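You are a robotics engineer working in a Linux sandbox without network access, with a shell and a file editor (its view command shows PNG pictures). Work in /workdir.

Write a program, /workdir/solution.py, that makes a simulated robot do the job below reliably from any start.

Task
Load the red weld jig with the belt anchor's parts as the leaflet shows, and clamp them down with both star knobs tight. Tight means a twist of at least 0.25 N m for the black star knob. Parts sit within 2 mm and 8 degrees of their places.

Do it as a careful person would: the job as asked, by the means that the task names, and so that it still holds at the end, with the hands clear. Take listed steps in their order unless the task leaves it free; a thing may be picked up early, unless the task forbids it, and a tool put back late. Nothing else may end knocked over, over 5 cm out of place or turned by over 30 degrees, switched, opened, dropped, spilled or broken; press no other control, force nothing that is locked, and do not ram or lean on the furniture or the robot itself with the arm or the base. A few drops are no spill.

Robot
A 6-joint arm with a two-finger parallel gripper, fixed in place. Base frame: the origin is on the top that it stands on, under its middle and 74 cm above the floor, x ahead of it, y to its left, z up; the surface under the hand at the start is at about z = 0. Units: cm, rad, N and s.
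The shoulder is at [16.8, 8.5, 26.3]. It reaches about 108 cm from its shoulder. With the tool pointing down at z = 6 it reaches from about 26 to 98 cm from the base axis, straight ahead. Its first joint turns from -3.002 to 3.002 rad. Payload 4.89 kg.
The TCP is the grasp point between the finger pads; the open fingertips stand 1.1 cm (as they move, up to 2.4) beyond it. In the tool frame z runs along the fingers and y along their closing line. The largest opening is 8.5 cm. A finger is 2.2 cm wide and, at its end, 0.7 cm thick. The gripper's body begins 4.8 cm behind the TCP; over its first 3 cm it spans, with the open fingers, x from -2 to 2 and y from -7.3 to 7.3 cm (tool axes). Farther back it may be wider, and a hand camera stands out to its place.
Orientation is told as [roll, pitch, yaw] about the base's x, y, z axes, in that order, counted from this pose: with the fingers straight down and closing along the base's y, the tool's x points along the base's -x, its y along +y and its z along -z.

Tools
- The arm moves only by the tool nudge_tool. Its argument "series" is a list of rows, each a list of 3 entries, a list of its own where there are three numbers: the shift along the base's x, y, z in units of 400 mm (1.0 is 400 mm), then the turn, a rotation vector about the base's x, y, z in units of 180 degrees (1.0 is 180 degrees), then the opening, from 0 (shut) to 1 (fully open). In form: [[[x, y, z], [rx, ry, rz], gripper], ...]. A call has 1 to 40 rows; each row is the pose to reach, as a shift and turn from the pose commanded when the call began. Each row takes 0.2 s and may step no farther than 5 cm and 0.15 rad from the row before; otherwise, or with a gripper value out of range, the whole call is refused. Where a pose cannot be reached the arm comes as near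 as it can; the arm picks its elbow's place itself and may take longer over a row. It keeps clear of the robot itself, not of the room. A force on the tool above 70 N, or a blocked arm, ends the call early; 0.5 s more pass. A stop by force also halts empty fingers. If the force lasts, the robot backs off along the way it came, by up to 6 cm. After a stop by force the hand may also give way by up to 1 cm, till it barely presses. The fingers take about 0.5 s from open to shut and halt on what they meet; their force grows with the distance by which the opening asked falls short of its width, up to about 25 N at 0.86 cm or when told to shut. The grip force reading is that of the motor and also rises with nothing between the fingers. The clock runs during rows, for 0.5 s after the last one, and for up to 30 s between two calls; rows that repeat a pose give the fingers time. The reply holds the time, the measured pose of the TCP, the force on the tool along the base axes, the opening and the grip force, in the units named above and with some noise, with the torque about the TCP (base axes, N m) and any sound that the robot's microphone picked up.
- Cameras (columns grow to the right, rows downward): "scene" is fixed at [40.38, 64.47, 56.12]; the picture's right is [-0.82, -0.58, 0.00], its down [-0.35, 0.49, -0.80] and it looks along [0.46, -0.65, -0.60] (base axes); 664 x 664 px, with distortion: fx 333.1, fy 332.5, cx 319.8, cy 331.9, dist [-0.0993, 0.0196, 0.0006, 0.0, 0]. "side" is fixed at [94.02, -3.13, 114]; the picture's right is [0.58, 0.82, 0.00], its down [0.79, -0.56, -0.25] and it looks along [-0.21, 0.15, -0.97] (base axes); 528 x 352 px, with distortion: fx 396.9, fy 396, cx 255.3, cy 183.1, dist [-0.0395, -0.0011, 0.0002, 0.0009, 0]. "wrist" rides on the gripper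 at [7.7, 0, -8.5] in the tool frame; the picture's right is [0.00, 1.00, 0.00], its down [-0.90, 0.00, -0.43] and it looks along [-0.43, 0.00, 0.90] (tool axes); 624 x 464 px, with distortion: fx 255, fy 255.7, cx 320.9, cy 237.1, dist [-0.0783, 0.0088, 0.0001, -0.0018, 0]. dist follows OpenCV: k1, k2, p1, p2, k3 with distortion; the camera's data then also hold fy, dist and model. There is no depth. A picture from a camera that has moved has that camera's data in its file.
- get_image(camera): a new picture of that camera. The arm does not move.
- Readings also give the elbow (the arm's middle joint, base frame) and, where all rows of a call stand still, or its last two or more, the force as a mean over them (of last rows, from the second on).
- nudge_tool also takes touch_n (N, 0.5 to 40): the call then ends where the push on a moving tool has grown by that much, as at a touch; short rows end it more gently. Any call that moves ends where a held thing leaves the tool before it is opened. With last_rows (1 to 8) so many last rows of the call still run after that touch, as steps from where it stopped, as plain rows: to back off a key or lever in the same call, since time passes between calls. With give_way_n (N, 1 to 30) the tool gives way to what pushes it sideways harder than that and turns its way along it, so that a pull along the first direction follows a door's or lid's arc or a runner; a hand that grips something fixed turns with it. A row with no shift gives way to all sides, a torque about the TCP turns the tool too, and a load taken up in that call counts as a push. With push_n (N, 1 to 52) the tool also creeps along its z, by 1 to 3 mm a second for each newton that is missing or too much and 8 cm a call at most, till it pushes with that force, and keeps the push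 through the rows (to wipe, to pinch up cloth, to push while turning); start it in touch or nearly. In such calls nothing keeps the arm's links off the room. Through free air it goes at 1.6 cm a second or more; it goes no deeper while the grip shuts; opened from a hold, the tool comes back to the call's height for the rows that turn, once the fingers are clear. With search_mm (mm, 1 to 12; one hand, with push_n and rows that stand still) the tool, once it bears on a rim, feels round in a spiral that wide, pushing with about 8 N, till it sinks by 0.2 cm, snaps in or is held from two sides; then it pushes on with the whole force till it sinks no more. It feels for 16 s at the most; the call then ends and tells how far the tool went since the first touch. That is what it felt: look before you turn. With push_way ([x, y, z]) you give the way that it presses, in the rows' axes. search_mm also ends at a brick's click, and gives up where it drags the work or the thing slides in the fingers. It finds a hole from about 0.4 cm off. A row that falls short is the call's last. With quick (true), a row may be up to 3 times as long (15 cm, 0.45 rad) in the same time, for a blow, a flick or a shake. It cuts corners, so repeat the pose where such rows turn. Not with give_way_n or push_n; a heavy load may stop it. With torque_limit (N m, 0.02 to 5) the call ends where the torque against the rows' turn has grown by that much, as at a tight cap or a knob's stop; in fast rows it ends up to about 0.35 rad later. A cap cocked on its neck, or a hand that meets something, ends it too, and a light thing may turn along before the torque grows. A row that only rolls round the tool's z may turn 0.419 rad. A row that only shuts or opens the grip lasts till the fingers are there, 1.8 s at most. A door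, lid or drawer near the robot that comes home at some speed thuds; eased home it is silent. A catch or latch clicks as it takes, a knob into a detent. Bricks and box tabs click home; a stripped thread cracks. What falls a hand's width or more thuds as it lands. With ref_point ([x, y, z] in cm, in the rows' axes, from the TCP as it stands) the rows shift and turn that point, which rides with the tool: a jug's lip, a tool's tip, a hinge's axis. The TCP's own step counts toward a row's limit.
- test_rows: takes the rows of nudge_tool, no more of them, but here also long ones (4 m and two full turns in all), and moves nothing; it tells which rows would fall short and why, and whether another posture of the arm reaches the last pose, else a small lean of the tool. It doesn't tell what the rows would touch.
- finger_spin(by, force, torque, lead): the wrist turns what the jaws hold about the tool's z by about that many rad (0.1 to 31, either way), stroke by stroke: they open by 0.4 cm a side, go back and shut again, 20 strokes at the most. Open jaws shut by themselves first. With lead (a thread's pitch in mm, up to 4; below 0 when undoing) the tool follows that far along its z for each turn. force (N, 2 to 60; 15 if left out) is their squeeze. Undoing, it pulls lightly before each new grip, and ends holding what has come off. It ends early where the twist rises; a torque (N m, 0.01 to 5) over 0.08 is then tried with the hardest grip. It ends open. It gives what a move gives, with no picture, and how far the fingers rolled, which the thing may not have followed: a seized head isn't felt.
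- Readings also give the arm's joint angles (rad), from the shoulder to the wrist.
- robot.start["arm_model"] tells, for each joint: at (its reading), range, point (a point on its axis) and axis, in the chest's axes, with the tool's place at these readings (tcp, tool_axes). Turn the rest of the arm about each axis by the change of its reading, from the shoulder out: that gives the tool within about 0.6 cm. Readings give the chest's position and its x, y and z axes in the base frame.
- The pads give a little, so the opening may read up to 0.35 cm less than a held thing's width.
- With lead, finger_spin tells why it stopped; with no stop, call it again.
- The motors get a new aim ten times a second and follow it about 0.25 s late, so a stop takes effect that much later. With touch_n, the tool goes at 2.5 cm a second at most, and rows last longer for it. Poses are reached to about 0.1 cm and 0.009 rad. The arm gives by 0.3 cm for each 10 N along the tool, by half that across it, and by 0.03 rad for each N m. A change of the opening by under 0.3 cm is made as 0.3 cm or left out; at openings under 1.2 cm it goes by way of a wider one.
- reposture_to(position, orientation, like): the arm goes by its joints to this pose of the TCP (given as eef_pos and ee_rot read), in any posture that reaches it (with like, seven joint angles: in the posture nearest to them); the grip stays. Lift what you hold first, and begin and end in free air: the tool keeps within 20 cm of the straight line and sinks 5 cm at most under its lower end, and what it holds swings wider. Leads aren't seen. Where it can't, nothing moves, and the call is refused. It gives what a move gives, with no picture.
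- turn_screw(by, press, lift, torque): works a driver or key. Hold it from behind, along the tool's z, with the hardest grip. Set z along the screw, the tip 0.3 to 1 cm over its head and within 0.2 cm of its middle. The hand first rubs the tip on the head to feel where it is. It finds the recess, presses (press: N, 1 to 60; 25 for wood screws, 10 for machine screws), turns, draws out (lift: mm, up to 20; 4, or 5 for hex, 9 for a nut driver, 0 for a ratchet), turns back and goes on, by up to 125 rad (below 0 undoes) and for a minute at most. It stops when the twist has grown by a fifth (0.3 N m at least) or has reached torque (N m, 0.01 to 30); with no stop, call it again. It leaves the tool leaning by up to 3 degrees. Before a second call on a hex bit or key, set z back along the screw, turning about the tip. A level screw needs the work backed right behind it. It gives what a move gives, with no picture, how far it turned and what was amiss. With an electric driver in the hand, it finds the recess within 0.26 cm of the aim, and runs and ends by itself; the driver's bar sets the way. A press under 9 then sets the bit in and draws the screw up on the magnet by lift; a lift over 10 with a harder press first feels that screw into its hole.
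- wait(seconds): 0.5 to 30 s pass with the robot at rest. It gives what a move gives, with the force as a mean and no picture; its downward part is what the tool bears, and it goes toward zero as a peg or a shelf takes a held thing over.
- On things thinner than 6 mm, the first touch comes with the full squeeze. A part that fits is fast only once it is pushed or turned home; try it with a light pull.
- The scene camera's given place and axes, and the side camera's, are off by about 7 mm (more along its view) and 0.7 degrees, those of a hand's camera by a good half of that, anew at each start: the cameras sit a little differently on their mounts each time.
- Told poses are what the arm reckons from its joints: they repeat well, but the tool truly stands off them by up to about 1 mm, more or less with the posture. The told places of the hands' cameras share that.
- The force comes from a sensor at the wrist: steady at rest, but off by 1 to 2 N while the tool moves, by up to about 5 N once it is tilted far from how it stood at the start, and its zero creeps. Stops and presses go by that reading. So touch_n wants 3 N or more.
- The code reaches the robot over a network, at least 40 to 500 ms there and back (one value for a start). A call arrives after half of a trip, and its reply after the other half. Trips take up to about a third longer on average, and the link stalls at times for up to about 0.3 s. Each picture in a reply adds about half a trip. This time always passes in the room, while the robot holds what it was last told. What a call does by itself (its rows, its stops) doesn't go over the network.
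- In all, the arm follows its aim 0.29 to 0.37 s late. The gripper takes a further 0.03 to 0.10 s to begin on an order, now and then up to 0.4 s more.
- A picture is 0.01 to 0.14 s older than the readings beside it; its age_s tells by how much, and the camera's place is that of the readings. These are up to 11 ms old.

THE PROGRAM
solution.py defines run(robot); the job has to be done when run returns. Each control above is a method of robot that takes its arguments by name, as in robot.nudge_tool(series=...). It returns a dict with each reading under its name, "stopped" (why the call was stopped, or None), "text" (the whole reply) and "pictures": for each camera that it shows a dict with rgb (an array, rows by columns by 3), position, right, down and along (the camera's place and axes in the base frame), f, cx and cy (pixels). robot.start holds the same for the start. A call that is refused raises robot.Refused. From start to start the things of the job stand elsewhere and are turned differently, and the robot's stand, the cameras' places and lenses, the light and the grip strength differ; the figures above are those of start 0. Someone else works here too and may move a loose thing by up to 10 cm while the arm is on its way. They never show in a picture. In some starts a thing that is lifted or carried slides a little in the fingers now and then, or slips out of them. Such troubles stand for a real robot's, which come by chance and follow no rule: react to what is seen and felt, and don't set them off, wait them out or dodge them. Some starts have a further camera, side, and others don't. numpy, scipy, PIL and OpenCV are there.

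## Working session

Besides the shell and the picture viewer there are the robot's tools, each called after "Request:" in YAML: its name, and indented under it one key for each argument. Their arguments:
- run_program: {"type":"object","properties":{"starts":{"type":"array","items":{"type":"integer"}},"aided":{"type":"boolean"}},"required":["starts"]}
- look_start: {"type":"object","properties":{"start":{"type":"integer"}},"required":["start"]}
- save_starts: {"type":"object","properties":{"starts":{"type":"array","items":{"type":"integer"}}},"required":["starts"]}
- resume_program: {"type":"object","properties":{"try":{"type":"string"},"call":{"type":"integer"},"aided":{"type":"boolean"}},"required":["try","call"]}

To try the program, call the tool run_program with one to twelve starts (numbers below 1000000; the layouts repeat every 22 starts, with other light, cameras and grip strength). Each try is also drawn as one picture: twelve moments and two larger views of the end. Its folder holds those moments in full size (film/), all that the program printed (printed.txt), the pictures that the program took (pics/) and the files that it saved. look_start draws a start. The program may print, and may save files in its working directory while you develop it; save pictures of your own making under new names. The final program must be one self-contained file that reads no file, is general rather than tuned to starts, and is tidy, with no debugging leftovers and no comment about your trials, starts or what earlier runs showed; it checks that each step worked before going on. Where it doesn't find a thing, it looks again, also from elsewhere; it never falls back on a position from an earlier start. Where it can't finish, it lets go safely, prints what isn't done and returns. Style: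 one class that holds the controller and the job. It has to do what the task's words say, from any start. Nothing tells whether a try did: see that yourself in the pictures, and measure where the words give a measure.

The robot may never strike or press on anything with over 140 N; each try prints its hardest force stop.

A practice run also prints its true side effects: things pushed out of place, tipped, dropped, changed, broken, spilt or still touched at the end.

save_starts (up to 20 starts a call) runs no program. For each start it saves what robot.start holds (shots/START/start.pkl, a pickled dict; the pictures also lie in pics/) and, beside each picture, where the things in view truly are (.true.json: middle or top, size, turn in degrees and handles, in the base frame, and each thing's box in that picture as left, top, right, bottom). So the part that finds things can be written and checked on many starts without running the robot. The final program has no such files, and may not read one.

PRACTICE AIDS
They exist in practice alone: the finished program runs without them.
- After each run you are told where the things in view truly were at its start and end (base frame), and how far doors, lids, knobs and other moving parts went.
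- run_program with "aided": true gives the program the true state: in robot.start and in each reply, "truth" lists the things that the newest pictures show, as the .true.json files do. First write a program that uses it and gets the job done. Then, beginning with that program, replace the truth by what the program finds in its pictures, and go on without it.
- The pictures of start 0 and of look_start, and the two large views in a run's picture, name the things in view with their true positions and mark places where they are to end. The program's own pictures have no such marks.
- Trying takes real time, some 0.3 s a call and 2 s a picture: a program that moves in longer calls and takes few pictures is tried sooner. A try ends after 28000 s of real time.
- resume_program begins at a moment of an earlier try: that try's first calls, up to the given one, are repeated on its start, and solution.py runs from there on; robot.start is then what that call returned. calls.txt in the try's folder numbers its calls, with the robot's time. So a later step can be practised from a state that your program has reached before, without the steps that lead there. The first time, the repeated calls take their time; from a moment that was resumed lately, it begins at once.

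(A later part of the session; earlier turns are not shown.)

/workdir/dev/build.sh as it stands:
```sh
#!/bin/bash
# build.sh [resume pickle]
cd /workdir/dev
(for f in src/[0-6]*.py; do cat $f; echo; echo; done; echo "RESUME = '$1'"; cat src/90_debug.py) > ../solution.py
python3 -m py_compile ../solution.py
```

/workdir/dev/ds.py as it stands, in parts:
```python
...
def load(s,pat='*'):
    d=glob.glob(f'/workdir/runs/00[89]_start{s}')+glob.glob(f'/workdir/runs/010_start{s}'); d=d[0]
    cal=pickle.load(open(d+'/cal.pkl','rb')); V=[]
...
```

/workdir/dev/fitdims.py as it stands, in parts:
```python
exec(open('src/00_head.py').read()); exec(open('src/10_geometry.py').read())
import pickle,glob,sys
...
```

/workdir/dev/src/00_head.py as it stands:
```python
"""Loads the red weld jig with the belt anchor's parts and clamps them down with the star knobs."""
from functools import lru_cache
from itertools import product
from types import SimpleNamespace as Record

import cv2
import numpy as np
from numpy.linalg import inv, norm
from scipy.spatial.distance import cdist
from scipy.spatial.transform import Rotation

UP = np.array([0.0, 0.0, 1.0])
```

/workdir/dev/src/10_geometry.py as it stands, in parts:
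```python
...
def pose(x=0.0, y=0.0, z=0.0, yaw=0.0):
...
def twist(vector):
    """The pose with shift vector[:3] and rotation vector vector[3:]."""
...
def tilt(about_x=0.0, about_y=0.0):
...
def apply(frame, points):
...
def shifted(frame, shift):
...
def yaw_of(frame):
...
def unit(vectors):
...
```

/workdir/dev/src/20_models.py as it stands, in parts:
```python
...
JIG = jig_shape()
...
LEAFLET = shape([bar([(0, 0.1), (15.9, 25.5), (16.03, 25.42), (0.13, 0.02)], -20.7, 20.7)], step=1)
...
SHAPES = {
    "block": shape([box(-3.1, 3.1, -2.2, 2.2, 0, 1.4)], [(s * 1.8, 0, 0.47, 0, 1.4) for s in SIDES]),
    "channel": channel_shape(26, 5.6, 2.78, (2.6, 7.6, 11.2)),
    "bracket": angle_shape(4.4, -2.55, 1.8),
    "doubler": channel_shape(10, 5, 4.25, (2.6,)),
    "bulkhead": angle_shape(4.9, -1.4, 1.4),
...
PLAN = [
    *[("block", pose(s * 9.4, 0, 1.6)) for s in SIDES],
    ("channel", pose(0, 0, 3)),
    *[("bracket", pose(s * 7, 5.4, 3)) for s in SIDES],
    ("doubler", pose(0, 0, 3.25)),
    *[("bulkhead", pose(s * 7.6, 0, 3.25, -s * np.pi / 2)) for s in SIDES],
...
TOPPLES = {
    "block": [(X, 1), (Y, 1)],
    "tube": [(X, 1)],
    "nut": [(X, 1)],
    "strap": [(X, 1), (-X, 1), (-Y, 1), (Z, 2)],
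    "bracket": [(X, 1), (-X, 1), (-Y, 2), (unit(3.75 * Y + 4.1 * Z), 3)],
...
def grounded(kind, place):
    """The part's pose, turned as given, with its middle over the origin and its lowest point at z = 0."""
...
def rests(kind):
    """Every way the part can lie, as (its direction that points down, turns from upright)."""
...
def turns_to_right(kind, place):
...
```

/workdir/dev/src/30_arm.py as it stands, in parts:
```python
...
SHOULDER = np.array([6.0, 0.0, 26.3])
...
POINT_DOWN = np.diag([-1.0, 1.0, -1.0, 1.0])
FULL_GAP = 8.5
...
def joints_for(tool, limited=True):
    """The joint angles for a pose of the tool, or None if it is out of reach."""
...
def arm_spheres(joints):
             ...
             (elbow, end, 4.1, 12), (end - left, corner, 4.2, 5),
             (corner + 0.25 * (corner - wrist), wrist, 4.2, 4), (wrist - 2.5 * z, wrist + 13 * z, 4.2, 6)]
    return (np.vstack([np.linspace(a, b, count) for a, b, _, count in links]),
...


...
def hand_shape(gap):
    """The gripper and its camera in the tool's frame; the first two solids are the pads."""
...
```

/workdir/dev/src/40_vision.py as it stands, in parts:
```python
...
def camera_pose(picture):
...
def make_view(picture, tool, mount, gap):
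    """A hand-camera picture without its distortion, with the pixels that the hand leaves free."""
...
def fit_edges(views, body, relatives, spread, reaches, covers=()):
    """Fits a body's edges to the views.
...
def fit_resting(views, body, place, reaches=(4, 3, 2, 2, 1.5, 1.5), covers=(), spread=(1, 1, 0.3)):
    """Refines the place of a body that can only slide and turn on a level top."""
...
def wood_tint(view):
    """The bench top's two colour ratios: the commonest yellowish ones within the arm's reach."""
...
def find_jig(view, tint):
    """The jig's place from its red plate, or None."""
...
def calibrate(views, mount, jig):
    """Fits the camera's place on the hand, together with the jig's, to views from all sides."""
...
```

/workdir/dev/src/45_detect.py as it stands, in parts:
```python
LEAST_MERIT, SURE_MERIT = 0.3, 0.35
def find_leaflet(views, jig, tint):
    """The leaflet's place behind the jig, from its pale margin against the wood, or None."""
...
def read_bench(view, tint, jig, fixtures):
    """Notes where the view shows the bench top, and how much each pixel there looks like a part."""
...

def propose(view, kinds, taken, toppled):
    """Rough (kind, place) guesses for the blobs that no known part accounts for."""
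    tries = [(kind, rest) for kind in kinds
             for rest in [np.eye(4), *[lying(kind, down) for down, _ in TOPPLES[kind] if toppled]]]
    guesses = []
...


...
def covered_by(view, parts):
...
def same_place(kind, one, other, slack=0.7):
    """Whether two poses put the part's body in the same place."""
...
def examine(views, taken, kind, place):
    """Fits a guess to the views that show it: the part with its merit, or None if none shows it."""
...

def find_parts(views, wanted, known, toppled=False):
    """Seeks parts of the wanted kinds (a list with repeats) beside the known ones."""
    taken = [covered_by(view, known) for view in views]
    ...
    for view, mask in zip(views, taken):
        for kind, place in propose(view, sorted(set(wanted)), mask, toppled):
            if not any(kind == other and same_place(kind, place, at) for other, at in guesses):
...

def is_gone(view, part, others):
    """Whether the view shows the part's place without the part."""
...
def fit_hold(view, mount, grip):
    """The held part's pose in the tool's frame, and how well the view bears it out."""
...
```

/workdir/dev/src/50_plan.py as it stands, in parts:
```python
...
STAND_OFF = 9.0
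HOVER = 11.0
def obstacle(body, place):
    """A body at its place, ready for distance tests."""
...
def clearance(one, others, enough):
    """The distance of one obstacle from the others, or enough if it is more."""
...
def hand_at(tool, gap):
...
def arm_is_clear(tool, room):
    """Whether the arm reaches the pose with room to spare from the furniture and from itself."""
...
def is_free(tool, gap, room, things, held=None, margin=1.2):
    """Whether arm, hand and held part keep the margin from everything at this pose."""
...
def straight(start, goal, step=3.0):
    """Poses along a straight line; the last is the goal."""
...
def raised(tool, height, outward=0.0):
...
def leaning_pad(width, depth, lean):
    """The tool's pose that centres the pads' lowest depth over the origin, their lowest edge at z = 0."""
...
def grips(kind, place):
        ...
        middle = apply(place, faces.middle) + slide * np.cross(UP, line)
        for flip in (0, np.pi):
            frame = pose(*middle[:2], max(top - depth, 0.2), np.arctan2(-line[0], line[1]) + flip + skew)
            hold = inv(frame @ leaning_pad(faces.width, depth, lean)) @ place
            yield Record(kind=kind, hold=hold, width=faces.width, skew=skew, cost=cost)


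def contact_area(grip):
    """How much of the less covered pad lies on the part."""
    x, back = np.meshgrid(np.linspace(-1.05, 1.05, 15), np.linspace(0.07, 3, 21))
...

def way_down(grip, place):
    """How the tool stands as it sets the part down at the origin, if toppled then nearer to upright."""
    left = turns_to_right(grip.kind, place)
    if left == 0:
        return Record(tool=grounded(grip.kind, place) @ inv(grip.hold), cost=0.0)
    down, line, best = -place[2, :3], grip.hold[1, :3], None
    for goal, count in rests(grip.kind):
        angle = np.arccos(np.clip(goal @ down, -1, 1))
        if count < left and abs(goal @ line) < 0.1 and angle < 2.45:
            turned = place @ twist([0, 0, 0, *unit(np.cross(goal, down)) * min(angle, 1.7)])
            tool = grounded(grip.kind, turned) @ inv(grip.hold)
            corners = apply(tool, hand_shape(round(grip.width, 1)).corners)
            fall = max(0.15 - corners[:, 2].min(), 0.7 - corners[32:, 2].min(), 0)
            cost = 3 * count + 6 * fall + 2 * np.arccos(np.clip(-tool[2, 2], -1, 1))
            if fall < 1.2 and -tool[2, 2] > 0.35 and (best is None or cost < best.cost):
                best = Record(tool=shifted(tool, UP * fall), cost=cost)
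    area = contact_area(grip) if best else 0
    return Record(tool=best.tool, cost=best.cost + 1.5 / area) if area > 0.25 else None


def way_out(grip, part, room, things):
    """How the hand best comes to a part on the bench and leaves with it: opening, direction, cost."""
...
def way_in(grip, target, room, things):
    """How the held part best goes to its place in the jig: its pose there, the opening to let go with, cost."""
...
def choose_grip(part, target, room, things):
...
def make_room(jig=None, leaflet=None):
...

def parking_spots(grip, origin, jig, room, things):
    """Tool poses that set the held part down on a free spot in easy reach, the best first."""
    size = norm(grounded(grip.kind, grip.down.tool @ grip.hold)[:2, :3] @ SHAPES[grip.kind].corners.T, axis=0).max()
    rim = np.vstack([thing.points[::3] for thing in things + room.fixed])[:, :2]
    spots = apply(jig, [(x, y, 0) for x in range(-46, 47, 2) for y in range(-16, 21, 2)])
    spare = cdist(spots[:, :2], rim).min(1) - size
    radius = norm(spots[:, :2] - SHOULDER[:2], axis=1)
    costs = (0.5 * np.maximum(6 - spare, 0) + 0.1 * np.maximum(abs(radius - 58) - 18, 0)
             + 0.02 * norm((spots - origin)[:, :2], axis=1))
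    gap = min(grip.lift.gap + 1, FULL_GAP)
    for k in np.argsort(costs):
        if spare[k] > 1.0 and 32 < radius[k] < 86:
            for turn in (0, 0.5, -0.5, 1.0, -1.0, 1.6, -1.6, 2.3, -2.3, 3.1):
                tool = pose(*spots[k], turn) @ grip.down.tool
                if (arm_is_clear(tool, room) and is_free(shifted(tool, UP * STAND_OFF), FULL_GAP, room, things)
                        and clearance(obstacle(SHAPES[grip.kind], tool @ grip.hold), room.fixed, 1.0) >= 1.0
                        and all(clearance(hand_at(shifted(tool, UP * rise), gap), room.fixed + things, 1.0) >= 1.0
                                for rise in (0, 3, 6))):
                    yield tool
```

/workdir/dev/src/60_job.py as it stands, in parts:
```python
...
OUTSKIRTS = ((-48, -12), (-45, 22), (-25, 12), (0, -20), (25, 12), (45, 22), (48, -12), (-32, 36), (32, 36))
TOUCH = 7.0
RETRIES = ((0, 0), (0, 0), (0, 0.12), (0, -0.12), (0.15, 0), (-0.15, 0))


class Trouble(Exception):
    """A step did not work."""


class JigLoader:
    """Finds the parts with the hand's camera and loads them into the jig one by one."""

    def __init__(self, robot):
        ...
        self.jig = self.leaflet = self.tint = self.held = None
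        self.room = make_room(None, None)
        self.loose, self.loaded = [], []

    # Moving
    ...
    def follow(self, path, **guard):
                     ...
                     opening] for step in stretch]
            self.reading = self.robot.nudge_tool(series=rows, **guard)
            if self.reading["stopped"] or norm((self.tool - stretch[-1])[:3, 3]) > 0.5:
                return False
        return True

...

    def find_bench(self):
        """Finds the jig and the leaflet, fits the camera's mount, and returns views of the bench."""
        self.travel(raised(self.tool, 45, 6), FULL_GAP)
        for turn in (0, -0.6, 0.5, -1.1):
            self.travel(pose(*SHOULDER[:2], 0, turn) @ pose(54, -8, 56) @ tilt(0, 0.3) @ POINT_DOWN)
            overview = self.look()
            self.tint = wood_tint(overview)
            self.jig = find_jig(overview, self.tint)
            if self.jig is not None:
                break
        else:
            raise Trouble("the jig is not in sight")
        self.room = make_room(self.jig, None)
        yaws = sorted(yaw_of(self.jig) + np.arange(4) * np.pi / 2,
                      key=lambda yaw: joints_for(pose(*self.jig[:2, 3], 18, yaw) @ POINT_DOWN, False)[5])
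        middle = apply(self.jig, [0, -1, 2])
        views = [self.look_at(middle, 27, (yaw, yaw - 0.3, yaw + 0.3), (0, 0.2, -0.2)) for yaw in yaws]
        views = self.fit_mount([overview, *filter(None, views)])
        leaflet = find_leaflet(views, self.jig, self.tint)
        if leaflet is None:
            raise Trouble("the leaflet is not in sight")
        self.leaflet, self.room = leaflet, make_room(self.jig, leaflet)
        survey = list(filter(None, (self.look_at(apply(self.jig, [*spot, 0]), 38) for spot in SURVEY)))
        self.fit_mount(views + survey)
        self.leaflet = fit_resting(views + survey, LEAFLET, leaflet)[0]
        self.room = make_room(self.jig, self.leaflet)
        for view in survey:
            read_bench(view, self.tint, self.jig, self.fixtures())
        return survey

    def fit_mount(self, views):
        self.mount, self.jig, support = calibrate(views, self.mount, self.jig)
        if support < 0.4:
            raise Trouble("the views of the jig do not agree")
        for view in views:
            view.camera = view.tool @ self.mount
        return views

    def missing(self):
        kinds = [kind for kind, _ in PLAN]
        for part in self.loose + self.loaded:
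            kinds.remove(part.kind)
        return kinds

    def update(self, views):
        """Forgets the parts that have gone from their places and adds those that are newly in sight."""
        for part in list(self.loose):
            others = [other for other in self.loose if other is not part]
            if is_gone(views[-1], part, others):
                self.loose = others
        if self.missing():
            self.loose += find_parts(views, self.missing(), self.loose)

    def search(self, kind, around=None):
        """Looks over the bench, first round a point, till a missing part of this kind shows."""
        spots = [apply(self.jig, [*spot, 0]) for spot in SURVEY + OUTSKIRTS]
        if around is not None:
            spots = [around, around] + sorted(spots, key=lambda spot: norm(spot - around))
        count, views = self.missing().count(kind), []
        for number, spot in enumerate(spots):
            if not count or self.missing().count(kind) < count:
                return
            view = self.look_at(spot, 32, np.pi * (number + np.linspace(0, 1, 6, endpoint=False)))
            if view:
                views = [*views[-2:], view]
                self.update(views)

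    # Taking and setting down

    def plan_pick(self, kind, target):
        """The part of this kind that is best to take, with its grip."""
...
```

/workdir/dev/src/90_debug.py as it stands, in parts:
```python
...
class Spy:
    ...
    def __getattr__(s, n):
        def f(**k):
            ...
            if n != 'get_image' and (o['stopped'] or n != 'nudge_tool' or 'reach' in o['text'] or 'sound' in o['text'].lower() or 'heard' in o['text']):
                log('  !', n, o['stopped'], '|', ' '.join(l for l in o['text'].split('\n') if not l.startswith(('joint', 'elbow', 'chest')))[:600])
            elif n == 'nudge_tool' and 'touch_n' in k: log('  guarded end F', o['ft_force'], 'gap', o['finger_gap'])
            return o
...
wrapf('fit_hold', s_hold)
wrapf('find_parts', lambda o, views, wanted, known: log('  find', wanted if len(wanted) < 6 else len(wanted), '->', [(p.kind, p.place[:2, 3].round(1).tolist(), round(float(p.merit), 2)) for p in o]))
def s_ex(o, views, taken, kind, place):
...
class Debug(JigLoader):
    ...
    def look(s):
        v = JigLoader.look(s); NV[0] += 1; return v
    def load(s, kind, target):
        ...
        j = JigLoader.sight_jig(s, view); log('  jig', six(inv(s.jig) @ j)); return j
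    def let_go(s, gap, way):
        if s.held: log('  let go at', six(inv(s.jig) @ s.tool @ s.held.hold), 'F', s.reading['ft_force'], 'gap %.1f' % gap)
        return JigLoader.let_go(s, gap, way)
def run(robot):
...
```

View /workdir/start0/pics/000_side.png

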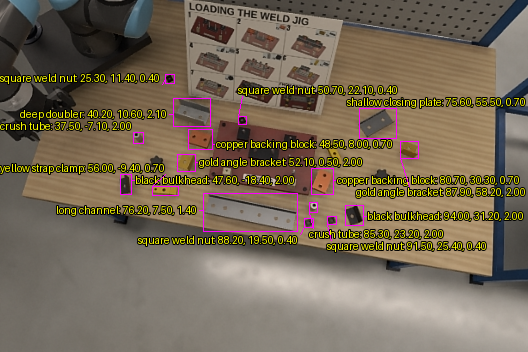

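```bash
cd /workdir; ls runs runs/009_start1 runs/009_start1/film; tail -30 runs/009_start1/log.txt | cut -c1-420
```

```text
runs:
003_start0
004_start0
007_start22
008_start0
008_start1
008_start10
008_start2
008_start3
008_start4
008_start5
008_start6
008_start7
008_start8
008_start9
009_start1

runs/009_start1:
calls.txt
film
film.png
log.txt
o008_seen.jpg
o009_hold.jpg
o010_seen.jpg
o011_hold.jpg
o012_hold.jpg
o013_hold.jpg
o014_hold.jpg
o015_hold.jpg
o016_hold.jpg
o018_seen.jpg
o019_hold.jpg
o020_seen.jpg
o021_hold.jpg
o022_seen.jpg
o023_hold.jpg
o024_seen.jpg
o025_hold.jpg
o026_seen.jpg
o027_hold.jpg
o028_seen.jpg
o029_hold.jpg
o030_seen.jpg
o031_hold.jpg
o032_hold.jpg
o033_hold.jpg
o034_hold.jpg
o035_seen.jpg
pics
printed.txt
solution.py
st00_c15.pkl
st01_c28.pkl
st02_c85.pkl
st03_c98.pkl
st04_c111.pkl
st05_c124.pkl
st06_c137.pkl
st07_c150.pkl
st08_c178.pkl
world.pkl

runs/009_start1/film:
00_0s.png
01_23s.png
02_62s.png
03_84s.png
04_106s.png
05_134s.png
06_179s.png
07_215s.png
08_263s.png
09_318s.png
10_395s.png
11_447s.png
[178 t430 r500] LOAD 8 tube
[178 t430 r502]  pick tube [78.09 22.84] lean 0 w 2.0 skew 0.0 gap 3.8 cost 0.0 direct
[180 t434 r508]   seen tube ('0.47', array([-0.13, -0.08]), np.float64(0.4))
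[182 t436 r512]   guarded end F [-0.2, 0.2, 0.4] gap 3.8
[185 t445 r519]  picked True gap 1.95 F [0.2, -0.1, -0.7]
[186 t445 r521]   ! nudge_tool stopped in row 7: the held thing left the tool; the commanded pose is now the measured one | t: 447.4 eef_pos: [63.17, 15.68, 16.27] ee_rot: [0.005, 0.0, -1.194] ft_force: [-0.1, 0.3, 0.2] ft_torque: [-0.06, 0.0, 0.0] finger_gap: 0.0 finger_force: 30.8 heard: thud stopped in row 7: the held thing left the tool; the commanded pose is now the measured one
[186 t447 r521] Traceback (most recent call last):
  File "solution.py", line 1415, in run
    else: j.work()
          ~~~~~~^^
  File "solution.py", line 1344, in work
    self.load(kind, target)
    ~~~~~~~~~^^^^^^^^^^^^^^
  File "solution.py", line 1397, in load
    log('LOAD', n, kind); return JigLoader.load(s, kind, target)
                                 ~~~~~~~~~~~~~~^^^^^^^^^^^^^^^^^
  File "solution.py", line 1336, in load
    if grip.direct and self.insert(target):
                       ~~~~~~~~~~~^^^^^^^^
  File "solution.py", line 1306, in insert
    self.travel(shifted(self.jig @ local, UP * (HOVER - local[2, 3])) @ inv(grip.hold))
    ~~~~~~~~~~~^^^^^^^^^^^^^^^^^^^^^^^^^^^^^^^^^^^^^^^^^^^^^^^^^^^^^^^^^^^^^^^^^^^^^^^^
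  File "solution.py", line 1118, in travel
    self.move(path)
    ~~~~~~~~~^^^^^^
  File "solution.py", line 1105, in move
    raise Trouble("the arm stopped on its way")
<run_path>.Trouble: the arm stopped on its way

[186 t447 r521] END
```

```bash
cd /workdir/dev; python3 - <<'E'
import re
p='src/50_plan.py'; s=open(p).read()
old=s[s.index("            cost = 3 * count + 6 * fall"):s.index("    area = contact_area(grip) if best")]
new='''            lean = np.arccos(np.clip(-tool[2, 2], -1, 1))
            cost = 3 * count + 6 * fall + 2 * lean + 3 * max(lean - 0.8, 0)
            if fall < 1.2 and lean < 0.96 and (best is None or cost < best.cost):
                best = Record(tool=shifted(tool, UP * fall), cost=cost)
'''
s=s.replace(old,new); open(p,'w').write(s)
p='src/30_arm.py'; s=open(p).read()
s=s.replace("wrist + 13 * z, 4.2, 6)","wrist + 10 * z, 4.2, 6)"); open(p,'w').write(s)
E
timeout 560 python3 top1.py; cat det.py; ls ../runs/008_start3 | head -40
```

```text
block [1. 0. 0.] 1 w4.4 lean 45/45 area 1.1 fall -0.00 ->0 | w4.4 lean 58/32 area 1.4 fall 0.00 ->0 1s
block [0. 1. 0.] 1 w6.2 lean 58/32 area 1.4 fall 0.00 ->0 | w6.2 lean 52/38 area 1.3 fall 0.00 ->0 1s
channel [1. 0. 0.] 1 w5.6 lean 58/32 area 3.6 fall -0.00 ->0 | NONE 3s
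channel [0. 1. 0.] 2 w2.8 lean 38/52 area 0.7 fall 0.00 ->1 | w2.8 lean 45/45 area 1.0 fall 0.00 ->1 2s
channel [0. 0. 1.] 2 w5.6 lean 38/52 area 2.4 fall 0.00 ->1 | w5.6 lean 52/38 area 4.8 fall 0.00 ->1 5s
bracket [1. 0. 0.] 1 w0.2 lean 38/52 area 2.4 fall -0.00 ->0 | w0.2 lean 52/38 area 4.6 fall -0.00 ->0 1s
bracket [-1. -0. -0.] 1 NONE | w0.2 lean 58/32 area 4.8 fall -0.00 ->0 1s
bracket [-0. -1. -0.] 2 w0.2 lean 45/45 area 4.6 fall 0.00 ->1 | w0.2 lean 58/32 area 5.0 fall 0.00 ->1 2s
bracket [0.  0.7 0.7] 3 w4.4 lean 45/53 area 0.7 fall 0.00 ->0 | w4.4 lean 52/46 area 0.5 fall 0.01 ->2 1s
doubler [1. 0. 0.] 1 w5.0 lean 58/32 area 5.0 fall -0.00 ->0 | w0.2 lean 38/52 area 4.4 fall -0.00 ->0 4s
doubler [0. 1. 0.] 2 w4.2 lean 45/45 area 1.0 fall 0.00 ->1 | w4.2 lean 45/45 area 1.0 fall 0.00 ->1 2s
doubler [0. 0. 1.] 2 w5.0 lean 38/52 area 4.4 fall 0.00 ->1 | w5.0 lean 58/32 area 5.0 fall 0.00 ->1 5s
bulkhead [1. 0. 0.] 1 w0.2 lean 45/45 area 4.5 fall -0.00 ->0 | w0.2 lean 45/45 area 4.5 fall -0.00 ->0 1s
bulkhead [-1. -0. -0.] 1 NONE | w0.2 lean 58/32 area 4.8 fall -0.00 ->0 1s
bulkhead [-0. -1. -0.] 2 w0.2 lean 38/52 area 4.4 fall 0.00 ->1 | w0.2 lean 58/32 area 5.0 fall 0.00 ->1 2s
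bulkhead [0.  0.8 0.6] 3 w4.9 lean 45/53 area 0.7 fall 0.00 ->0 | NONE 1s
tube [1. 0. 0.] 1 w2.0 lean 38/52 area 1.4 fall -0.00 ->0 | w2.0 lean 58/32 area 1.5 fall -0.00 ->0 2s
nut [1. 0. 0.] 1 w1.9 lean 38/52 area 0.8 fall 0.41 ->0 | w1.9 lean 58/32 area 0.4 fall 0.11 ->0 1s
plate [1. 0. 0.] 1 w5.0 lean 58/32 area 1.4 fall -0.00 ->0 | w0.2 lean 38/52 area 0.5 fall -0.00 ->0 3s
plate [0. 1. 0.] 2 w1.4 lean 45/45 area 1.0 fall 0.00 ->1 | w1.4 lean 45/45 area 1.0 fall 0.00 ->1 2s
plate [0. 0. 1.] 2 w5.0 lean 45/45 area 1.7 fall 0.00 ->1 | w5.0 lean 58/32 area 1.8 fall 0.00 ->1 4s
strap [1. 0. 0.] 1 w7.1 lean 38/52 area 0.3 fall 0.34 ->0 | w7.1 lean 38/52 area 0.6 fall 0.42 ->0 1s
strap [-1. -0. -0.] 1 NONE | w7.1 lean 38/52 area 0.6 fall 0.42 ->0 1s
strap [-0. -1. -0.] 1 w2.2 lean 58/32 area 0.5 fall 0.00 ->0 | w2.2 lean 45/45 area 1.3 fall 0.34 ->0 1s
strap [0. 0. 1.] 2 w2.2 lean 58/32 area 1.6 fall 0.00 ->1 | w2.2 lean 45/45 area 1.5 fall 0.00 ->1 2s
knob [ 0.   0.8 -0.6] 1 w4.1 lean 0/54 area 0.6 fall -0.00 ->0 | w4.1 lean 0/54 area 0.6 fall -0.00 ->0 2s
knob [0. 1. 0.] 1 w4.1 lean 45/45 area 0.4 fall -0.00 ->0 | NONE 2s
knob [0. 0. 1.] 2 w4.1 lean 45/45 area 0.4 fall -0.00 ->1 | w4.1 lean 45/45 area 0.4 fall 0.00 ->1 11s
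from ds import *
import time
ALL='block block channel bracket bracket doubler bulkhead bulkhead tube tube nut nut nut nut plate strap strap knob knob'.split()
def prep(s):
    cal,V=load(s); L=find_leaflet(V[:5],cal['jig'],cal['tint'])
    for v in V: read_bench(v,cal['tint'],cal['jig'],[(JIG,cal['jig']),(EASEL,L),(STAND,np.eye(4))])
    return cal,V
if __name__=='__main__':
    from mont import mont
    cal,V=prep(int(sys.argv[1])); ims=[]
    for v in (V[5],V[7],V[11]):
        l=v.looks; ims+=[pic(v),np.uint8(np.dstack([np.maximum(l['copper'],l['yellow']),np.maximum(l['yellow'],l['black']),l['steel']])*255*v.bench[...,None]+60*~v.bench[...,None])]
    mont(ims[::2]+ims[1::2],3,'/workdir/v/a.png',.9,gamma=1)
    t=time.time(); C=find_parts(V[5:11],ALL,[]); print(time.time()-t,len(C)); T=truth(int(sys.argv[1]))
    for c in sorted(C,key=lambda c:-c.support*c.like)[:60]:
        print(c.kind,c.place[:2,3].round(1),'%.2f %.2f %.1f'%(c.support,c.like,c.seen),'OK' if any(k==c.kind and same_place(k,p,c.place,.5) for k,p in T) else '',end=' | ')
00high.pkl
01cal.pkl
02cal.pkl
03cal.pkl
04cal.pkl
05sur.pkl
06sur.pkl
07sur.pkl
08sur.pkl
09sur.pkl
10sur.pkl
11near.pkl
12near.pkl
cal.pkl
calls.txt
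film
film.png
pics
printed.txt
solution.py
```

```bash
cd /workdir/dev; cat > leaf3.py <<'E'
from ds import *
for s in range(11):
    d=glob.glob(f'/workdir/runs/008_start{s}')[0]
    cal,V=load(s); L=find_leaflet(V[:11],cal['jig'],cal['tint'])
    e=pickle.load(open(d+'/00high.pkl','rb')); m=inv(e['tool'])@camera_pose(e['p'])
    v=make_view(e['p'],e['tool'],m,e['gap']); tint=wood_tint(v); J=find_jig(v,tint); L1=find_leaflet([v],J,tint)
    print(s,(inv(cal['jig'])@J)[:2,3].round(1), None if L1 is None else ((inv(L)@L1)[:2,3].round(1), round(57.3*yaw_of(inv(L)@L1),1)))
E
python3 leaf3.py; ls ../runs/009_start1/pics | head -50 | tr '\n' ' '; head -20 ../runs/009_start1/log.txt | cut -c1-700
```

```text
0 [-0.3 -0.7] (array([-0.1, -1.4]), np.float64(-0.3))
000_scene.json 000_scene.png 000_side.json 000_side.png 000_wrist.json 000_wrist.png 003_wrist.json 003_wrist.png 006_wrist.json 006_wrist.png 008_wrist.json 008_wrist.png 011_wrist.json 011_wrist.png 013_wrist.json 013_wrist.png 016_wrist.json 016_wrist.png 018_wrist.json 018_wrist.png 021_wrist.json 021_wrist.png 031_wrist.json 031_wrist.png 039_wrist.json 039_wrist.png 048_wrist.json 048_wrist.png 054_wrist.json 054_wrist.png 061_wrist.json 061_wrist.png 067_wrist.json 067_wrist.png 073_wrist.json 073_wrist.png 079_wrist.json 079_wrist.png 091_wrist.json 091_wrist.png 094_wrist.json 094_wrist.png 102_wrist.json 102_wrist.png 109_wrist.json 109_wrist.png 117_wrist.json 117_wrist.png 124_wrist.json 124_wrist.png [15 t27 r41]   find 19 -> [('strap', [22.7, -19.5], 0.86), ('block', [69.3, 36.6], 0.81), ('strap', [83.9, 24.3], 0.85), ('block', [31.1, 12.4], 0.84), ('knob', [43.5, -7.4], 0.72), ('knob', [72.4, 29.8], 0.73), ('bulkhead', [50.0, -12.3], 0.67), ('nut', [71.1, 23.4], 0.68), ('nut', [49.8, 35.3], 0.68), ('tube',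 [19.1, -4.6], 0.68), ('nut', [45.6, -23.0], 0.66), ('nut', [33.1, -12.6], 0.64), ('tube', [78.1, 22.8], 0.67), ('bulkhead', [43.2, 25.0], 0.63), ('bracket', [80.0, 36.8], 0.6), ('plate', [63.0, 45.2], 0.59), ('channel', [63.5, 1.5], 0.54), ('bracket', [31.1, -3.5], 0.46), ('doubler', [21.4, 7.0], 0.42)]
[15 t27 r41] LOAD 0 block
[15 t27 r44]  pick block [69.27 36.58] lean 17 w 4.4 skew 0.0 gap 6.2 cost 2.0 direct
[17 t44 r55]   seen block ('0.88', array([-0.18, -0.07]), np.float64(0.4))
[19 t46 r59]   guarded end F [0.0, 0.5, 1.3] gap 6.19
[22 t56 r66]  picked True gap 4.39 F [0.1, 0.5, -2.2]
[24 t62 r76]   hold block sup 0.86 d [-0.05  0.05  0.05] [-0.  -0.1 -0. ] gap 4.39
[24 t62 r76]   jig [0.16 0.1  0.  ] [0. 0. 0.]
[26 t63 r86]   ! nudge_tool stopped in row 30: the force on the tool changed by as much as was asked; the commanded pose now lies on the row's line, as far along as the tool got | t: 70.4 eef_pos: [42.34, 6.29, 4.29] ee_rot: [0.003, -0.3, 0.787] ft_force: [-0.3, 0.0, -3.5] ft_torque: [-0.06, -0.01, -0.03] finger_gap: 4.39 finger_force: 37.3 stopped in row 30: the force on the tool changed by as much as was asked; the commanded pose now lies on the row's line, as far along as the tool got
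[26 t70 r86]   let go at [-9.25  0.12  1.62] [   0.2    0.3 -179.8] F [-0.3, 0.0, -3.5] gap 5.6
[28 t74 r90] LOAD 1 block
[28 t74 r91]  pick block [31.14 12.38] lean 17 w 6.2 skew 0.0 gap 8.0 cost 2.1 direct
[30 t79 r95]   seen block ('0.81', array([ 0.02, -0.02]), np.float64(0.2))
[32 t81 r98]   guarded end F [0.8, 0.3, 0.4] gap 8.09
[35 t90 r104]  picked True gap 6.19 F [0.8, 0.2, -3.5]
[37 t93 r110]   hold block sup 0.66 d [-0.24  0.05  0.35] [-0.  -5.   0.3] gap 6.19
[37 t93 r110]   jig [-0.02 -0.02 -0.04] [ 0.  0. -0.]
[39 t95 r118]   ! nudge_tool stopped in row 25: the force on the tool changed by as much as was asked; the commanded pose now lies on the row's line, as far along as the tool got | t: 100.3 eef_pos: [57.62, 19.29, 6.66] ee_rot: [0.003, 0.384, -0.778] ft_force: [1.7, -1.1, -3.1] ft_torque: [-0.14, -0.11, -0.04] finger_gap: 6.19 finger_force: 37.4 stopped in row 25: the force on the tool changed by as much as was asked; the commanded pose now lies on the row's line, as far along as the tool got
[42 t104 r125]   hold block sup 0.77 d [-0.07 -0.    0.06] [-0.  -1.6  0. ] gap 6.19
[42 t104 r125]   jig [-0.01  0.01 -0.04] [ 0.  0. -0.]Traceback (most recent call last):
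  File "/workdir/dev/leaf3.py", line 4, in <module>
    cal,V=load(s); L=find_leaflet(V[:11],cal['jig'],cal['tint'])
          ~~~~^^^
  File "/workdir/dev/ds.py", line 5, in load
    cal=pickle.load(open(d+'/cal.pkl','rb')); V=[]
                    ~~~~^^^^^^^^^^^^^^^^^^^
FileNotFoundError: [Errno 2] No such file or directory: '/workdir/runs/009_start1/cal.pkl'
```

```bash
cd /workdir/dev; sed -i "s|d=glob.glob(f'/workdir/runs/00\[89\]_start{s}')+glob.glob(f'/workdir/runs/010_start{s}'); d=d\[0\]|d=f'/workdir/runs/008_start{s}'|" ds.py; python3 leaf3.py; cat stats.py | head -30
```

```text
0 [-0.3 -0.7] (array([-0.1, -1.4]), np.float64(-0.3))
1 [0.3 0.1] (array([-0.1,  0.3]), np.float64(1.4))
2 [ 0.6 -0.4] (array([-0.3, -0.6]), np.float64(0.5))
3 [-0.2  0.1] (array([-0.4,  0.1]), np.float64(-0.1))
4 [-0.4  0.4] (array([0. , 1.1]), np.float64(-0.1))
5 [-0.3  0.4] (array([-0.1,  0.4]), np.float64(0.1))
6 [ 0.1 -0.4] (array([-0. ,  0.2]), np.float64(1.3))
7 [-0.5  0.7] (array([0.3, 0.7]), np.float64(0.4))
8 [0.6 0.3] (array([0.6, 0.1]), np.float64(0.1))
9 [ 0.1 -0.7] (array([ 1.1, -1.3]), np.float64(-0.2))
10 [-0.4 -0.3] (array([-0.5, -0.4]), np.float64(-0.3))
from util import *
import glob
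def things(s):
    T={}
    for f in glob.glob(f'../shots/{s}/pics/*.true.json'):
        for t in json.load(open(f))['things']: T[t['name'],tuple(t['centre'])]=t
    return list(T.values())
if __name__=='__main__':
  for s in range(64):
    d=pickle.load(open(f'../shots/{s}/start.pkl','rb'))
    T=things(s); r=sorted((np.hypot(t['centre'][0]-6,t['centre'][1]),t['name'].split()[-1]) for t in T)
    ch=[t for t in T if 'channel' in t['name']]
    print(s,'S' if 'side' in d['pictures'] else '-',len(T),'near %.0f %s'%r[0],'far',' '.join('%.0f %s'%x for x in r[-3:]),'ch',ch[0]['centre'][:2] if ch else '',ch[0]['yaw'] if ch else '', 'q6 %.1f'%d['joint angles'][6])
  print({(t['name'],tuple(t['size']),t['tilt']) for s in range(64) for t in things(s)})
```

```bash
cd /workdir/dev; python3 - <<'E'
p='src/45_detect.py'; s=open(p).read()
s=s.replace("for down, _ in TOPPLES[kind] if toppled]]]","for down, _ in TOPPLES[kind] if kind in fallen]]]")
s=s.replace("def propose(view, kinds, taken, toppled):","def propose(view, kinds, taken, fallen):")
s=s.replace('''def find_parts(views, wanted, known, toppled=False):
    """Seeks parts of the wanted kinds (a list with repeats) beside the known ones."""''','''def find_parts(views, wanted, known, fallen=()):
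    """Seeks parts of the wanted kinds (a list with repeats) beside the known ones; fallen kinds may lie toppled."""''')
s=s.replace("sorted(set(wanted)), mask, toppled)","sorted(set(wanted)), mask, fallen)")
open(p,'w').write(s)

p='src/50_plan.py'; s=open(p).read()
old=s[s.index("        for flip in (0, np.pi):"):s.index("def contact_area")]
new='''        for flip in (0, np.pi):
            frame = pose(*middle[:2], max(top - depth, 0.2), np.arctan2(-line[0], line[1]) + flip)
            hold, squared = (inv(frame @ pose(yaw=yaw) @ leaning_pad(faces.width, depth, lean)) @ place
                             for yaw in (skew, 0))
            yield Record(kind=kind, hold=hold, squared=squared, width=faces.width, skew=skew, cost=cost)


'''
s=s.replace(old,new)
old=s[s.index("def way_down"):s.index("def way_out")]
new='''def way_down(grip, place):
    """How the tool stands as it sets the part down at the origin, if toppled then nearer to upright."""
    left = turns_to_right(grip.kind, place)
    best = Record(tool=grounded(grip.kind, place) @ inv(grip.squared), cost=(3 * left + 8) * (left > 0))
    area = contact_area(grip) if left else 1
    down, line = -place[2, :3], grip.hold[1, :3]
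    for goal, count in rests(grip.kind):
        angle = np.arccos(np.clip(goal @ down, -1, 1))
        if count < left and abs(goal @ line) < 0.1 and angle < 2.45 and area > 0.25:
            turned = place @ twist([0, 0, 0, *unit(np.cross(goal, down)) * min(angle, 1.7)])
            tool = grounded(grip.kind, turned) @ inv(grip.hold)
            corners = apply(tool, hand_shape(round(grip.width, 1)).corners)
            fall = max(0.15 - corners[:, 2].min(), 0.7 - corners[32:, 2].min(), 0)
            lean = np.arccos(np.clip(-tool[2, 2], -1, 1))
            cost = 3 * count + 6 * fall + 2 * lean + 3 * max(lean - 0.8, 0) + 1.5 / area
            if fall < 1.2 and lean < 0.96 and cost < best.cost:
                best = Record(tool=shifted(tool, UP * fall), cost=cost)
    return best if area > 0.25 else None


'''
s=s.replace(old,new)
old=s[s.index("def parking_spots"):]
new='''def parking_spots(grip, origin, jig, room, things):
    """Tool poses that set the held part down on a free spot in easy reach, the best first."""
    size = norm(apply(grip.down.tool @ grip.hold, SHAPES[grip.kind].corners)[:, :2], axis=1).max()
    rim = np.vstack([thing.points[::3] for thing in things + room.fixed])[:, :2]
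    spots = apply(jig, [(x, y, 0) for x in range(-46, 47, 2) for y in range(-16, 21, 2)])
    spare = cdist(spots[:, :2], rim).min(1) - size
    radius = norm(spots[:, :2] - SHOULDER[:2], axis=1)
    costs = (0.5 * np.maximum(6 - spare, 0) + 0.1 * np.maximum(abs(radius - 58) - 18, 0)
             + 0.02 * norm((spots - origin)[:, :2], axis=1))
    gap = min(grip.lift.gap + 1, FULL_GAP)
    for k in np.argsort(costs):
        if spare[k] > 1.0 and 32 < radius[k] < 86:
            for turn in (0, 0.5, -0.5, 1.0, -1.0, 1.6, -1.6, 2.3, -2.3, 3.1):
                tool = pose(*spots[k], turn) @ grip.down.tool
                if (arm_is_clear(tool, room) and is_free(shifted(tool, UP * STAND_OFF), FULL_GAP, room, things)
                        and clearance(obstacle(SHAPES[grip.kind], tool @ grip.hold), room.fixed, 1.0) >= 1.0
                        and all(clearance(hand_at(shifted(tool, UP * rise), gap), room.fixed + things, 1.0) >= 1.0
                                for rise in (0, 3, 6))):
                    yield tool


def settled(kind, place):
    """The pose in which a part that is let go like this comes to rest on the bench."""
    down = max(rests(kind), key=lambda rest: -rest[0] @ place[2, :3])[0]
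    swing_down = np.cross(place[:3, :3] @ down, -UP)
    level = twist([0, 0, 0, *unit(swing_down) * np.arcsin(min(norm(swing_down), 1))]) @ place
    middle = apply(place, SHAPES[kind].corners).mean(0)
    return pose(*middle[:2]) @ grounded(kind, level)


def choose_parking(grip, origin, target, jig, room, things):
    """The tool's pose that sets the held part down so that it is easy to take for the jig, or None."""
    best, least = None, np.inf
    for tool in islice(parking_spots(grip, origin, jig, room, things), 12):
        again = choose_grip(Record(kind=grip.kind, place=settled(grip.kind, tool @ grip.hold)), target, room, things)
        cost = again.cost if again else 99
        if cost < least - 0.3:
            best, least = tool, cost
        if again and (again.direct or target is None) and cost < 2.2:
            break
    return best
'''
s=s.replace(old,new); open(p,'w').write(s)
p='src/00_head.py'; s=open(p).read()
s=s.replace("from itertools import product","from itertools import islice, product"); open(p,'w').write(s)

p='src/60_job.py'; s=open(p).read()
s=s.replace('''    """A step did not work."""
''','''    """A step did not work."""


class Slip(Trouble):
    """The part has left the fingers."""
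''')
s=s.replace('''        self.room = make_room(None, None)
        self.loose, self.loaded = [], []
''','''        self.room = make_room()
        self.loose, self.loaded, self.fallen = [], [], set()
''')
s=s.replace('''            self.reading = self.robot.nudge_tool(series=rows, **guard)
''','''            self.reading = self.robot.nudge_tool(series=rows, **guard)
            if self.held and (self.reading["finger_gap"] < 0.1 or "left the tool" in str(self.reading["stopped"])):
                raise Slip(f"the {self.held.kind} slipped from the fingers")
''')
old=s[s.index("    def find_bench"):s.index("    def fit_mount")]
new='''    def find_bench(self):
        """Finds the jig and the leaflet from high up."""
        self.travel(raised(self.tool, 45, 6), FULL_GAP)
        for turn in (0, -0.3, 0.3, -0.7, 0.6, -1.1):
            self.travel(pose(*SHOULDER[:2], 0, turn) @ pose(54, -8, 56) @ tilt(0, 0.3) @ POINT_DOWN)
            overview = self.look()
            self.tint = wood_tint(overview)
            self.jig = find_jig(overview, self.tint)
            self.leaflet = None if self.jig is None else find_leaflet([overview], self.jig, self.tint)
            if self.leaflet is not None:
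                self.room = make_room(self.jig, self.leaflet)
                return overview
        raise Trouble("the jig and its leaflet are not in sight")

    def survey(self):
        """Fits the camera's mount to views of the jig from all sides, and finds the parts."""
        views = [self.find_bench()]
        yaws = sorted(yaw_of(self.jig) + np.arange(4) * np.pi / 2,
                      key=lambda yaw: joints_for(pose(*self.jig[:2, 3], 18, yaw) @ POINT_DOWN, False)[5])
        middle = apply(self.jig, [0, -1, 2])
        views += filter(None, (self.look_at(middle, 27, (yaw, yaw - 0.3, yaw + 0.3), (0, 0.2, -0.2)) for yaw in yaws))
        self.fit_mount(views)
        bench = list(filter(None, (self.look_at(apply(self.jig, [*spot, 0]), 38) for spot in SURVEY)))
        self.fit_mount(views + bench)
        for view in bench:
            read_bench(view, self.tint, self.jig, self.fixtures())
        self.update(bench)

'''
s=s.replace(old,new)
old=s[s.index("    def fit_mount"):]
new='''    def fit_mount(self, views):
        self.mount, self.jig, support = calibrate(views, self.mount, self.jig)
        if support < 0.4:
            raise Trouble("the views of the jig do not agree")
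        for view in views:
            view.camera = view.tool @ self.mount
        self.leaflet = fit_resting(views, LEAFLET, self.leaflet, (10, 7, 5, 4, 3, 2, 2), spread=(2, 2, 0.1))[0]
        self.room = make_room(self.jig, self.leaflet)

    def missing(self):
        """The kinds of the parts whose places are not known."""
        kinds = [kind for kind, _ in PLAN]
        for part in self.loose + self.loaded + [self.held] * bool(self.held):
            kinds.remove(part.kind)
        return kinds

    def forget(self, part):
        self.loose = [other for other in self.loose if other is not part]

    def update(self, views):
        """Forgets the parts that have gone from their places and adds those that are newly in sight."""
        for part in self.loose:
            if is_gone(views[-1], part, [other for other in self.loose if other is not part]):
                self.forget(part)
        if self.missing():
            self.loose += find_parts(views, self.missing(), self.loose, self.fallen)

    def search(self, kind, around=None):
        """Looks over the bench, first round a point, till a missing part of this kind shows."""
        spots = [apply(self.jig, [*spot, 0]) for spot in SURVEY + OUTSKIRTS]
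        if around is not None:
            spots = [around * [1, 1, 0], *sorted(spots, key=lambda spot: norm(spot - around))]
        count = self.missing().count(kind)
        for spot in spots:
            if not count or self.missing().count(kind) < count:
                return
            first = self.look_at(spot, 30)
            if first:
                across = yaw_of(self.tool @ POINT_DOWN) + np.linspace(1.5, 2 * np.pi - 1.5, 7)
                self.update([first, *filter(None, [self.look_at(spot, 30, across)])])

    # Taking and setting down

    def plan_pick(self, kind, target):
        """The part of this kind that is best to take, else a neighbour that is in the way, with its grip."""
        if not any(part.kind == kind for part in self.loose):
            self.search(kind)
        parts = [part for part in self.loose if part.kind == kind]
        if not parts:
            raise Trouble(f"no {kind} is in sight")
        plans = [(part, choose_grip(part, target, self.room, self.things(but=part))) for part in parts]
        if any(grip for _, grip in plans):
            return min((plan for plan in plans if plan[1]), key=lambda plan: plan[1].cost)
        outline_of = [obstacle(SHAPES[part.kind], part.place) for part in parts]
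        gaps = [(clearance(obstacle(SHAPES[other.kind], other.place), outline_of, 7), other)
                for other in self.loose if other.kind != kind]
        for gap, other in sorted(gaps, key=lambda each: each[0]):
            grip = gap < 7 and choose_grip(other, None, self.room, self.things(but=other))
            if grip:
                return other, grip
        raise Trouble(f"the {kind} cannot be gripped")

    def pick(self, part, grip):
        """Takes a part up from the bench; tells whether it is in the hand."""
        self.travel(shifted(part.place @ inv(grip.hold), grip.lift.way * STAND_OFF), max(grip.lift.gap, 3.0))
        view = self.look()
        self.forget(part)
        seen = examine([view], [covered_by(view, self.loose)], part.kind, part.place)
        if seen is None or seen.merit < SURE_MERIT:
            self.search(part.kind, part.place[:3, 3])
            return False
        self.loose.append(seen)
        self.update([view])
        grip.lift = way_out(grip, seen, self.room, self.things(but=seen))
        if grip.lift is None:
            return False
        tool, way, self.gap = seen.place @ inv(grip.hold), grip.lift.way, grip.lift.gap
        above = shifted(tool, way * STAND_OFF)
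        self.move([*straight(self.tool, above), *straight(above, shifted(tool, way * 5))])
        if not self.follow([*straight(self.tool, tool, 0.4), tool], touch_n=TOUCH):
            self.move(straight(self.tool, above, 1.5))
            self.loose = [other for other in self.loose if norm((other.place - tool)[:2, 3]) > 14]
            self.search(part.kind, part.place[:3, 3])
            return False
        self.forget(seen)
        self.held, grip.hold, grip.skew = grip, grip.squared, 0.0
        self.follow([self.tool])
        self.follow([self.tool] * 2)
        self.move([*straight(self.tool, shifted(tool, way), 0.4), *straight(shifted(tool, way), above, 2)])
        return True

    def let_go(self, gap):
        """Opens the fingers a little and draws the hand back."""
        self.held = None
        self.set_gap(gap)
        start = self.tool
        clear = shifted(start, UP * 2)
        self.move([*straight(start, clear, 0.7), *straight(clear, shifted(start, UP * STAND_OFF), 2.5)])

    def park(self, target=None):
        """Sets the held part down on a free spot in easy reach, to take it anew."""
        grip = self.held
        tool = choose_parking(grip, self.tool[:3, 3], target, self.jig, self.room, self.things())
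        if tool is None:
            raise Trouble("there is no free spot on the bench")
        self.travel(shifted(tool, UP * STAND_OFF))
        self.move(straight(self.tool, shifted(tool, UP * 4)))
        self.follow([*straight(self.tool, shifted(tool, UP * 0.8), 0.4),
                     *straight(shifted(tool, UP * 0.8), shifted(tool, -UP * 0.05), 0.15)], touch_n=5)
        self.let_go(min(grip.lift.gap + 1, FULL_GAP))
        self.search(grip.kind, (tool @ grip.hold)[:3, 3])

    def recover(self):
        """Clears the hand after a slip and seeks the part where it fell."""
        kind, gap, below = self.held.kind, self.reading["finger_gap"], self.tool[:3, 3]
        self.fallen.add(kind)
        self.let_go(min(gap + 0.8, FULL_GAP) * (gap > 0.1))
        self.search(kind, below)

    # Loading

    def sight_jig(self, view):
        """The jig's place as this view shows it, so that the arm's own errors cancel."""
        covers = [(SHAPES[part.kind], part.place) for part in self.loaded]
        if self.held:
            covers.append((SHAPES[self.held.kind], view.tool @ self.held.hold))
        relative = inv(view.camera) @ self.jig
        x, support = fit_edges([view], JIG, lambda x: [relative @ pose(*x)], (0.1, 0.1, 0.05, 0.003),
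                               (3, 2, 2, 1.5), covers)
        return self.jig @ pose(*x) if support > 0.4 and norm(x[:3]) < 0.4 else self.jig

    def insert(self, target):
        """Lowers the held part onto its pins; tells whether it came to its seat."""
        grip = self.held
        for offset in RETRIES:
            entry = way_in(grip, self.jig @ target, self.room, self.things())
            if entry is None:
                return False
            local = inv(self.jig) @ entry.place
            self.travel(shifted(entry.place, UP * (HOVER - local[2, 3])) @ inv(grip.hold))
            view = self.look()
            before = self.tool @ grip.hold
            grip.hold, support = fit_hold(view, self.mount, grip)
            if support < 0.3:
                return False
            if not same_place(grip.kind, before, self.tool @ grip.hold, 0.4):
                continue
            jig = self.sight_jig(view)
            path = [jig @ pose(*offset) @ step @ inv(grip.hold) for step in descent(grip.kind, local)]
            self.move(straight(self.tool, path[0]))
            self.follow(path[1:], touch_n=TOUCH)
            height = (inv(jig) @ self.tool @ grip.hold)[2, 3] - local[2, 3]
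            if grip.kind == "knob":
                self.tighten()
            if height < 0.25 or grip.kind == "knob":
                self.let_go(entry.gap)
                self.check_seat(grip.kind, local)
                self.loaded.append(Record(kind=grip.kind, place=self.jig @ local))
                return True
            self.move(straight(self.tool, shifted(self.tool, UP * (HOVER - local[2, 3] - height)), 1.0))
        return False

    def check_seat(self, kind, local):
        view = self.look()
        jig = self.sight_jig(view)
        covers = [(JIG, jig), *((SHAPES[part.kind], part.place) for part in self.loaded)]
        x, support = fit_edges([view], SHAPES[kind],
                               lambda x: [inv(view.camera) @ jig @ pose(*x[:3]) @ local @ pose(yaw=x[3])],
                               (0.1, 0.1, 0.1, 0.05), (4, 3, 2, 2, 1.5), covers)
        return view, jig, x, support

    def tighten(self):
        for _ in range(4):
            self.reading = self.robot.finger_spin(by=25, lead=1.25, torque=0.4)
            if self.reading["stopped"]:
                break

    def load(self, kind, target):
        for _ in range(TRIES):
            try:
                part, grip = self.plan_pick(kind, self.jig @ target)
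                if self.pick(part, grip):
                    if grip.direct and self.insert(target):
                        return
                    self.park(self.jig @ target if grip.kind == kind else None)
            except Slip:
                self.recover()
        raise Trouble(f"the {kind} does not go in")

    def work(self):
        self.survey()
        for kind, target in PLAN:
            self.load(kind, target)


def run(robot):
    JigLoader(robot).work()
'''
s=s.replace(old,new).replace("TOUCH = 7.0\n","TOUCH = 7.0\nTRIES = 10\n"); open(p,'w').write(s)

p='src/90_debug.py'; s=open(p).read()
s=s.replace("lambda o, views, wanted, known: log(","lambda o, views, wanted, known, fallen: log(")
s=s.replace("(p.kind, p.place[:2, 3].round(1).tolist(), round(float(p.merit), 2))","(p.kind, p.place[:2, 3].round(1).tolist(), round(float(p.merit), 2), *([] if p.place[2, 2] > .9 else ['DOWN', (-p.place[2, :3]).round(1).tolist()]))")
s=s.replace('''    def let_go(s, gap, way):''','''    def check_seat(s, kind, local):
        o = view, jig, x, sup = JigLoader.check_seat(s, kind, local); log('  seat', kind, x[:3], 'yaw %.1f sup %.2f' % (57.3 * x[3], sup))
        overlay(view, [(SHAPES[kind], inv(view.camera) @ jig @ pose(*x[:3]) @ local @ pose(yaw=x[3]), (255, 0, 0))], 'seat'); return o
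    def recover(s):
        log(' SLIP', s.held.kind, 'in jig', (inv(s.jig) @ s.tool)[:3, 3]); return JigLoader.recover(s)
    def park(s, target=None):
        log(' park'); return JigLoader.park(s, target)
    def let_go(s, gap):''').replace("JigLoader.let_go(s, gap, way)","JigLoader.let_go(s, gap)")
s=s.replace("v = JigLoader.look(s); NV[0] += 1; return v","""v = JigLoader.look(s); NV[0] = CALLS[0]
        pickle.dump(dict(tool=v.tool, mount=s.mount, gap=v.gap), open('v%03d.pkl' % NV[0], 'wb')); return v""")
s=s.replace("""log('  !', n, o['stopped'], '|', ' '.join(l for l in o['text'].split('\\n') if not l.startswith(('joint', 'elbow', 'chest')))[:600])""",
"""log('  !', n, ' '.join(l for l in o['text'].split('\\n') if not l.startswith(('joint', 'elbow', 'chest', 't:', 'ee_rot'))).replace('the force on the tool changed by as much as was asked; the commanded pose now lies on the row\\'s line, as far along as the tool got', 'TOUCH').replace('; the commanded pose is now the measured one', '')[:600])""")
open(p,'w').write(s)
E
./build.sh; python3 plan1.py 0 1 2 3 4 5 6 7 8 9 10
```

```text
0 46s block r81 c2.1 lean17 w6.2; block r43 c2.6 lean17 w4.4; nut r22 c2.2 lean17 w1.9; nut r50 c3.3 lean0 w1.9 PARK-0.6; knob r95 c2.9 lean17 w3.7 PARK0.0
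1 15s block r28 c2.1 lean17 w6.2
2 8s block r98 c2.2 lean31 w6.2; bracket r105 c4.2 lean45 w0.2 PARK-0.2
3 12s bracket r97 c4.3 lean24 w0.2 PARK0.8; nut r105 c4.2 lean45 w1.9 PARK-0.2
4 15s doubler r104 c5.2 lean38 w5.0 PARK0.6; knob r102 c3.6 lean38 w3.7 PARK0.0
5 11s strap r105 c4.5 lean45 w2.2 PARK-0.4; knob r98 c2.9 lean17 w3.7 PARK0.0
6 13s block r74 c2.1 lean17 w6.2; knob r27 c2.6 lean9 w3.7 PARK0.0; knob r103 c3.4 lean31 w3.7 PARK0.0
7 21s knob r97 c2.9 lean17 w3.7 PARK0.0; knob r18 c3.1 lean24 w3.7 PARK0.0
8 33s block r98 c3.1 lean17 w6.2; nut r68 c3.2 lean0 w1.9 PARK0.2; strap r102 c3.7 lean31 w7.1
9 10s block r56 c2.1 lean17 w6.2; block r22 c2.1 lean17 w6.2
10 14s block r97 c2.2 lean24 w4.4; strap r67 c2.1 lean0 w7.1; knob r26 c2.6 lean9 w3.7 PARK0.0; knob r96 c2.9 lean17 w3.7 PARK0.0
```

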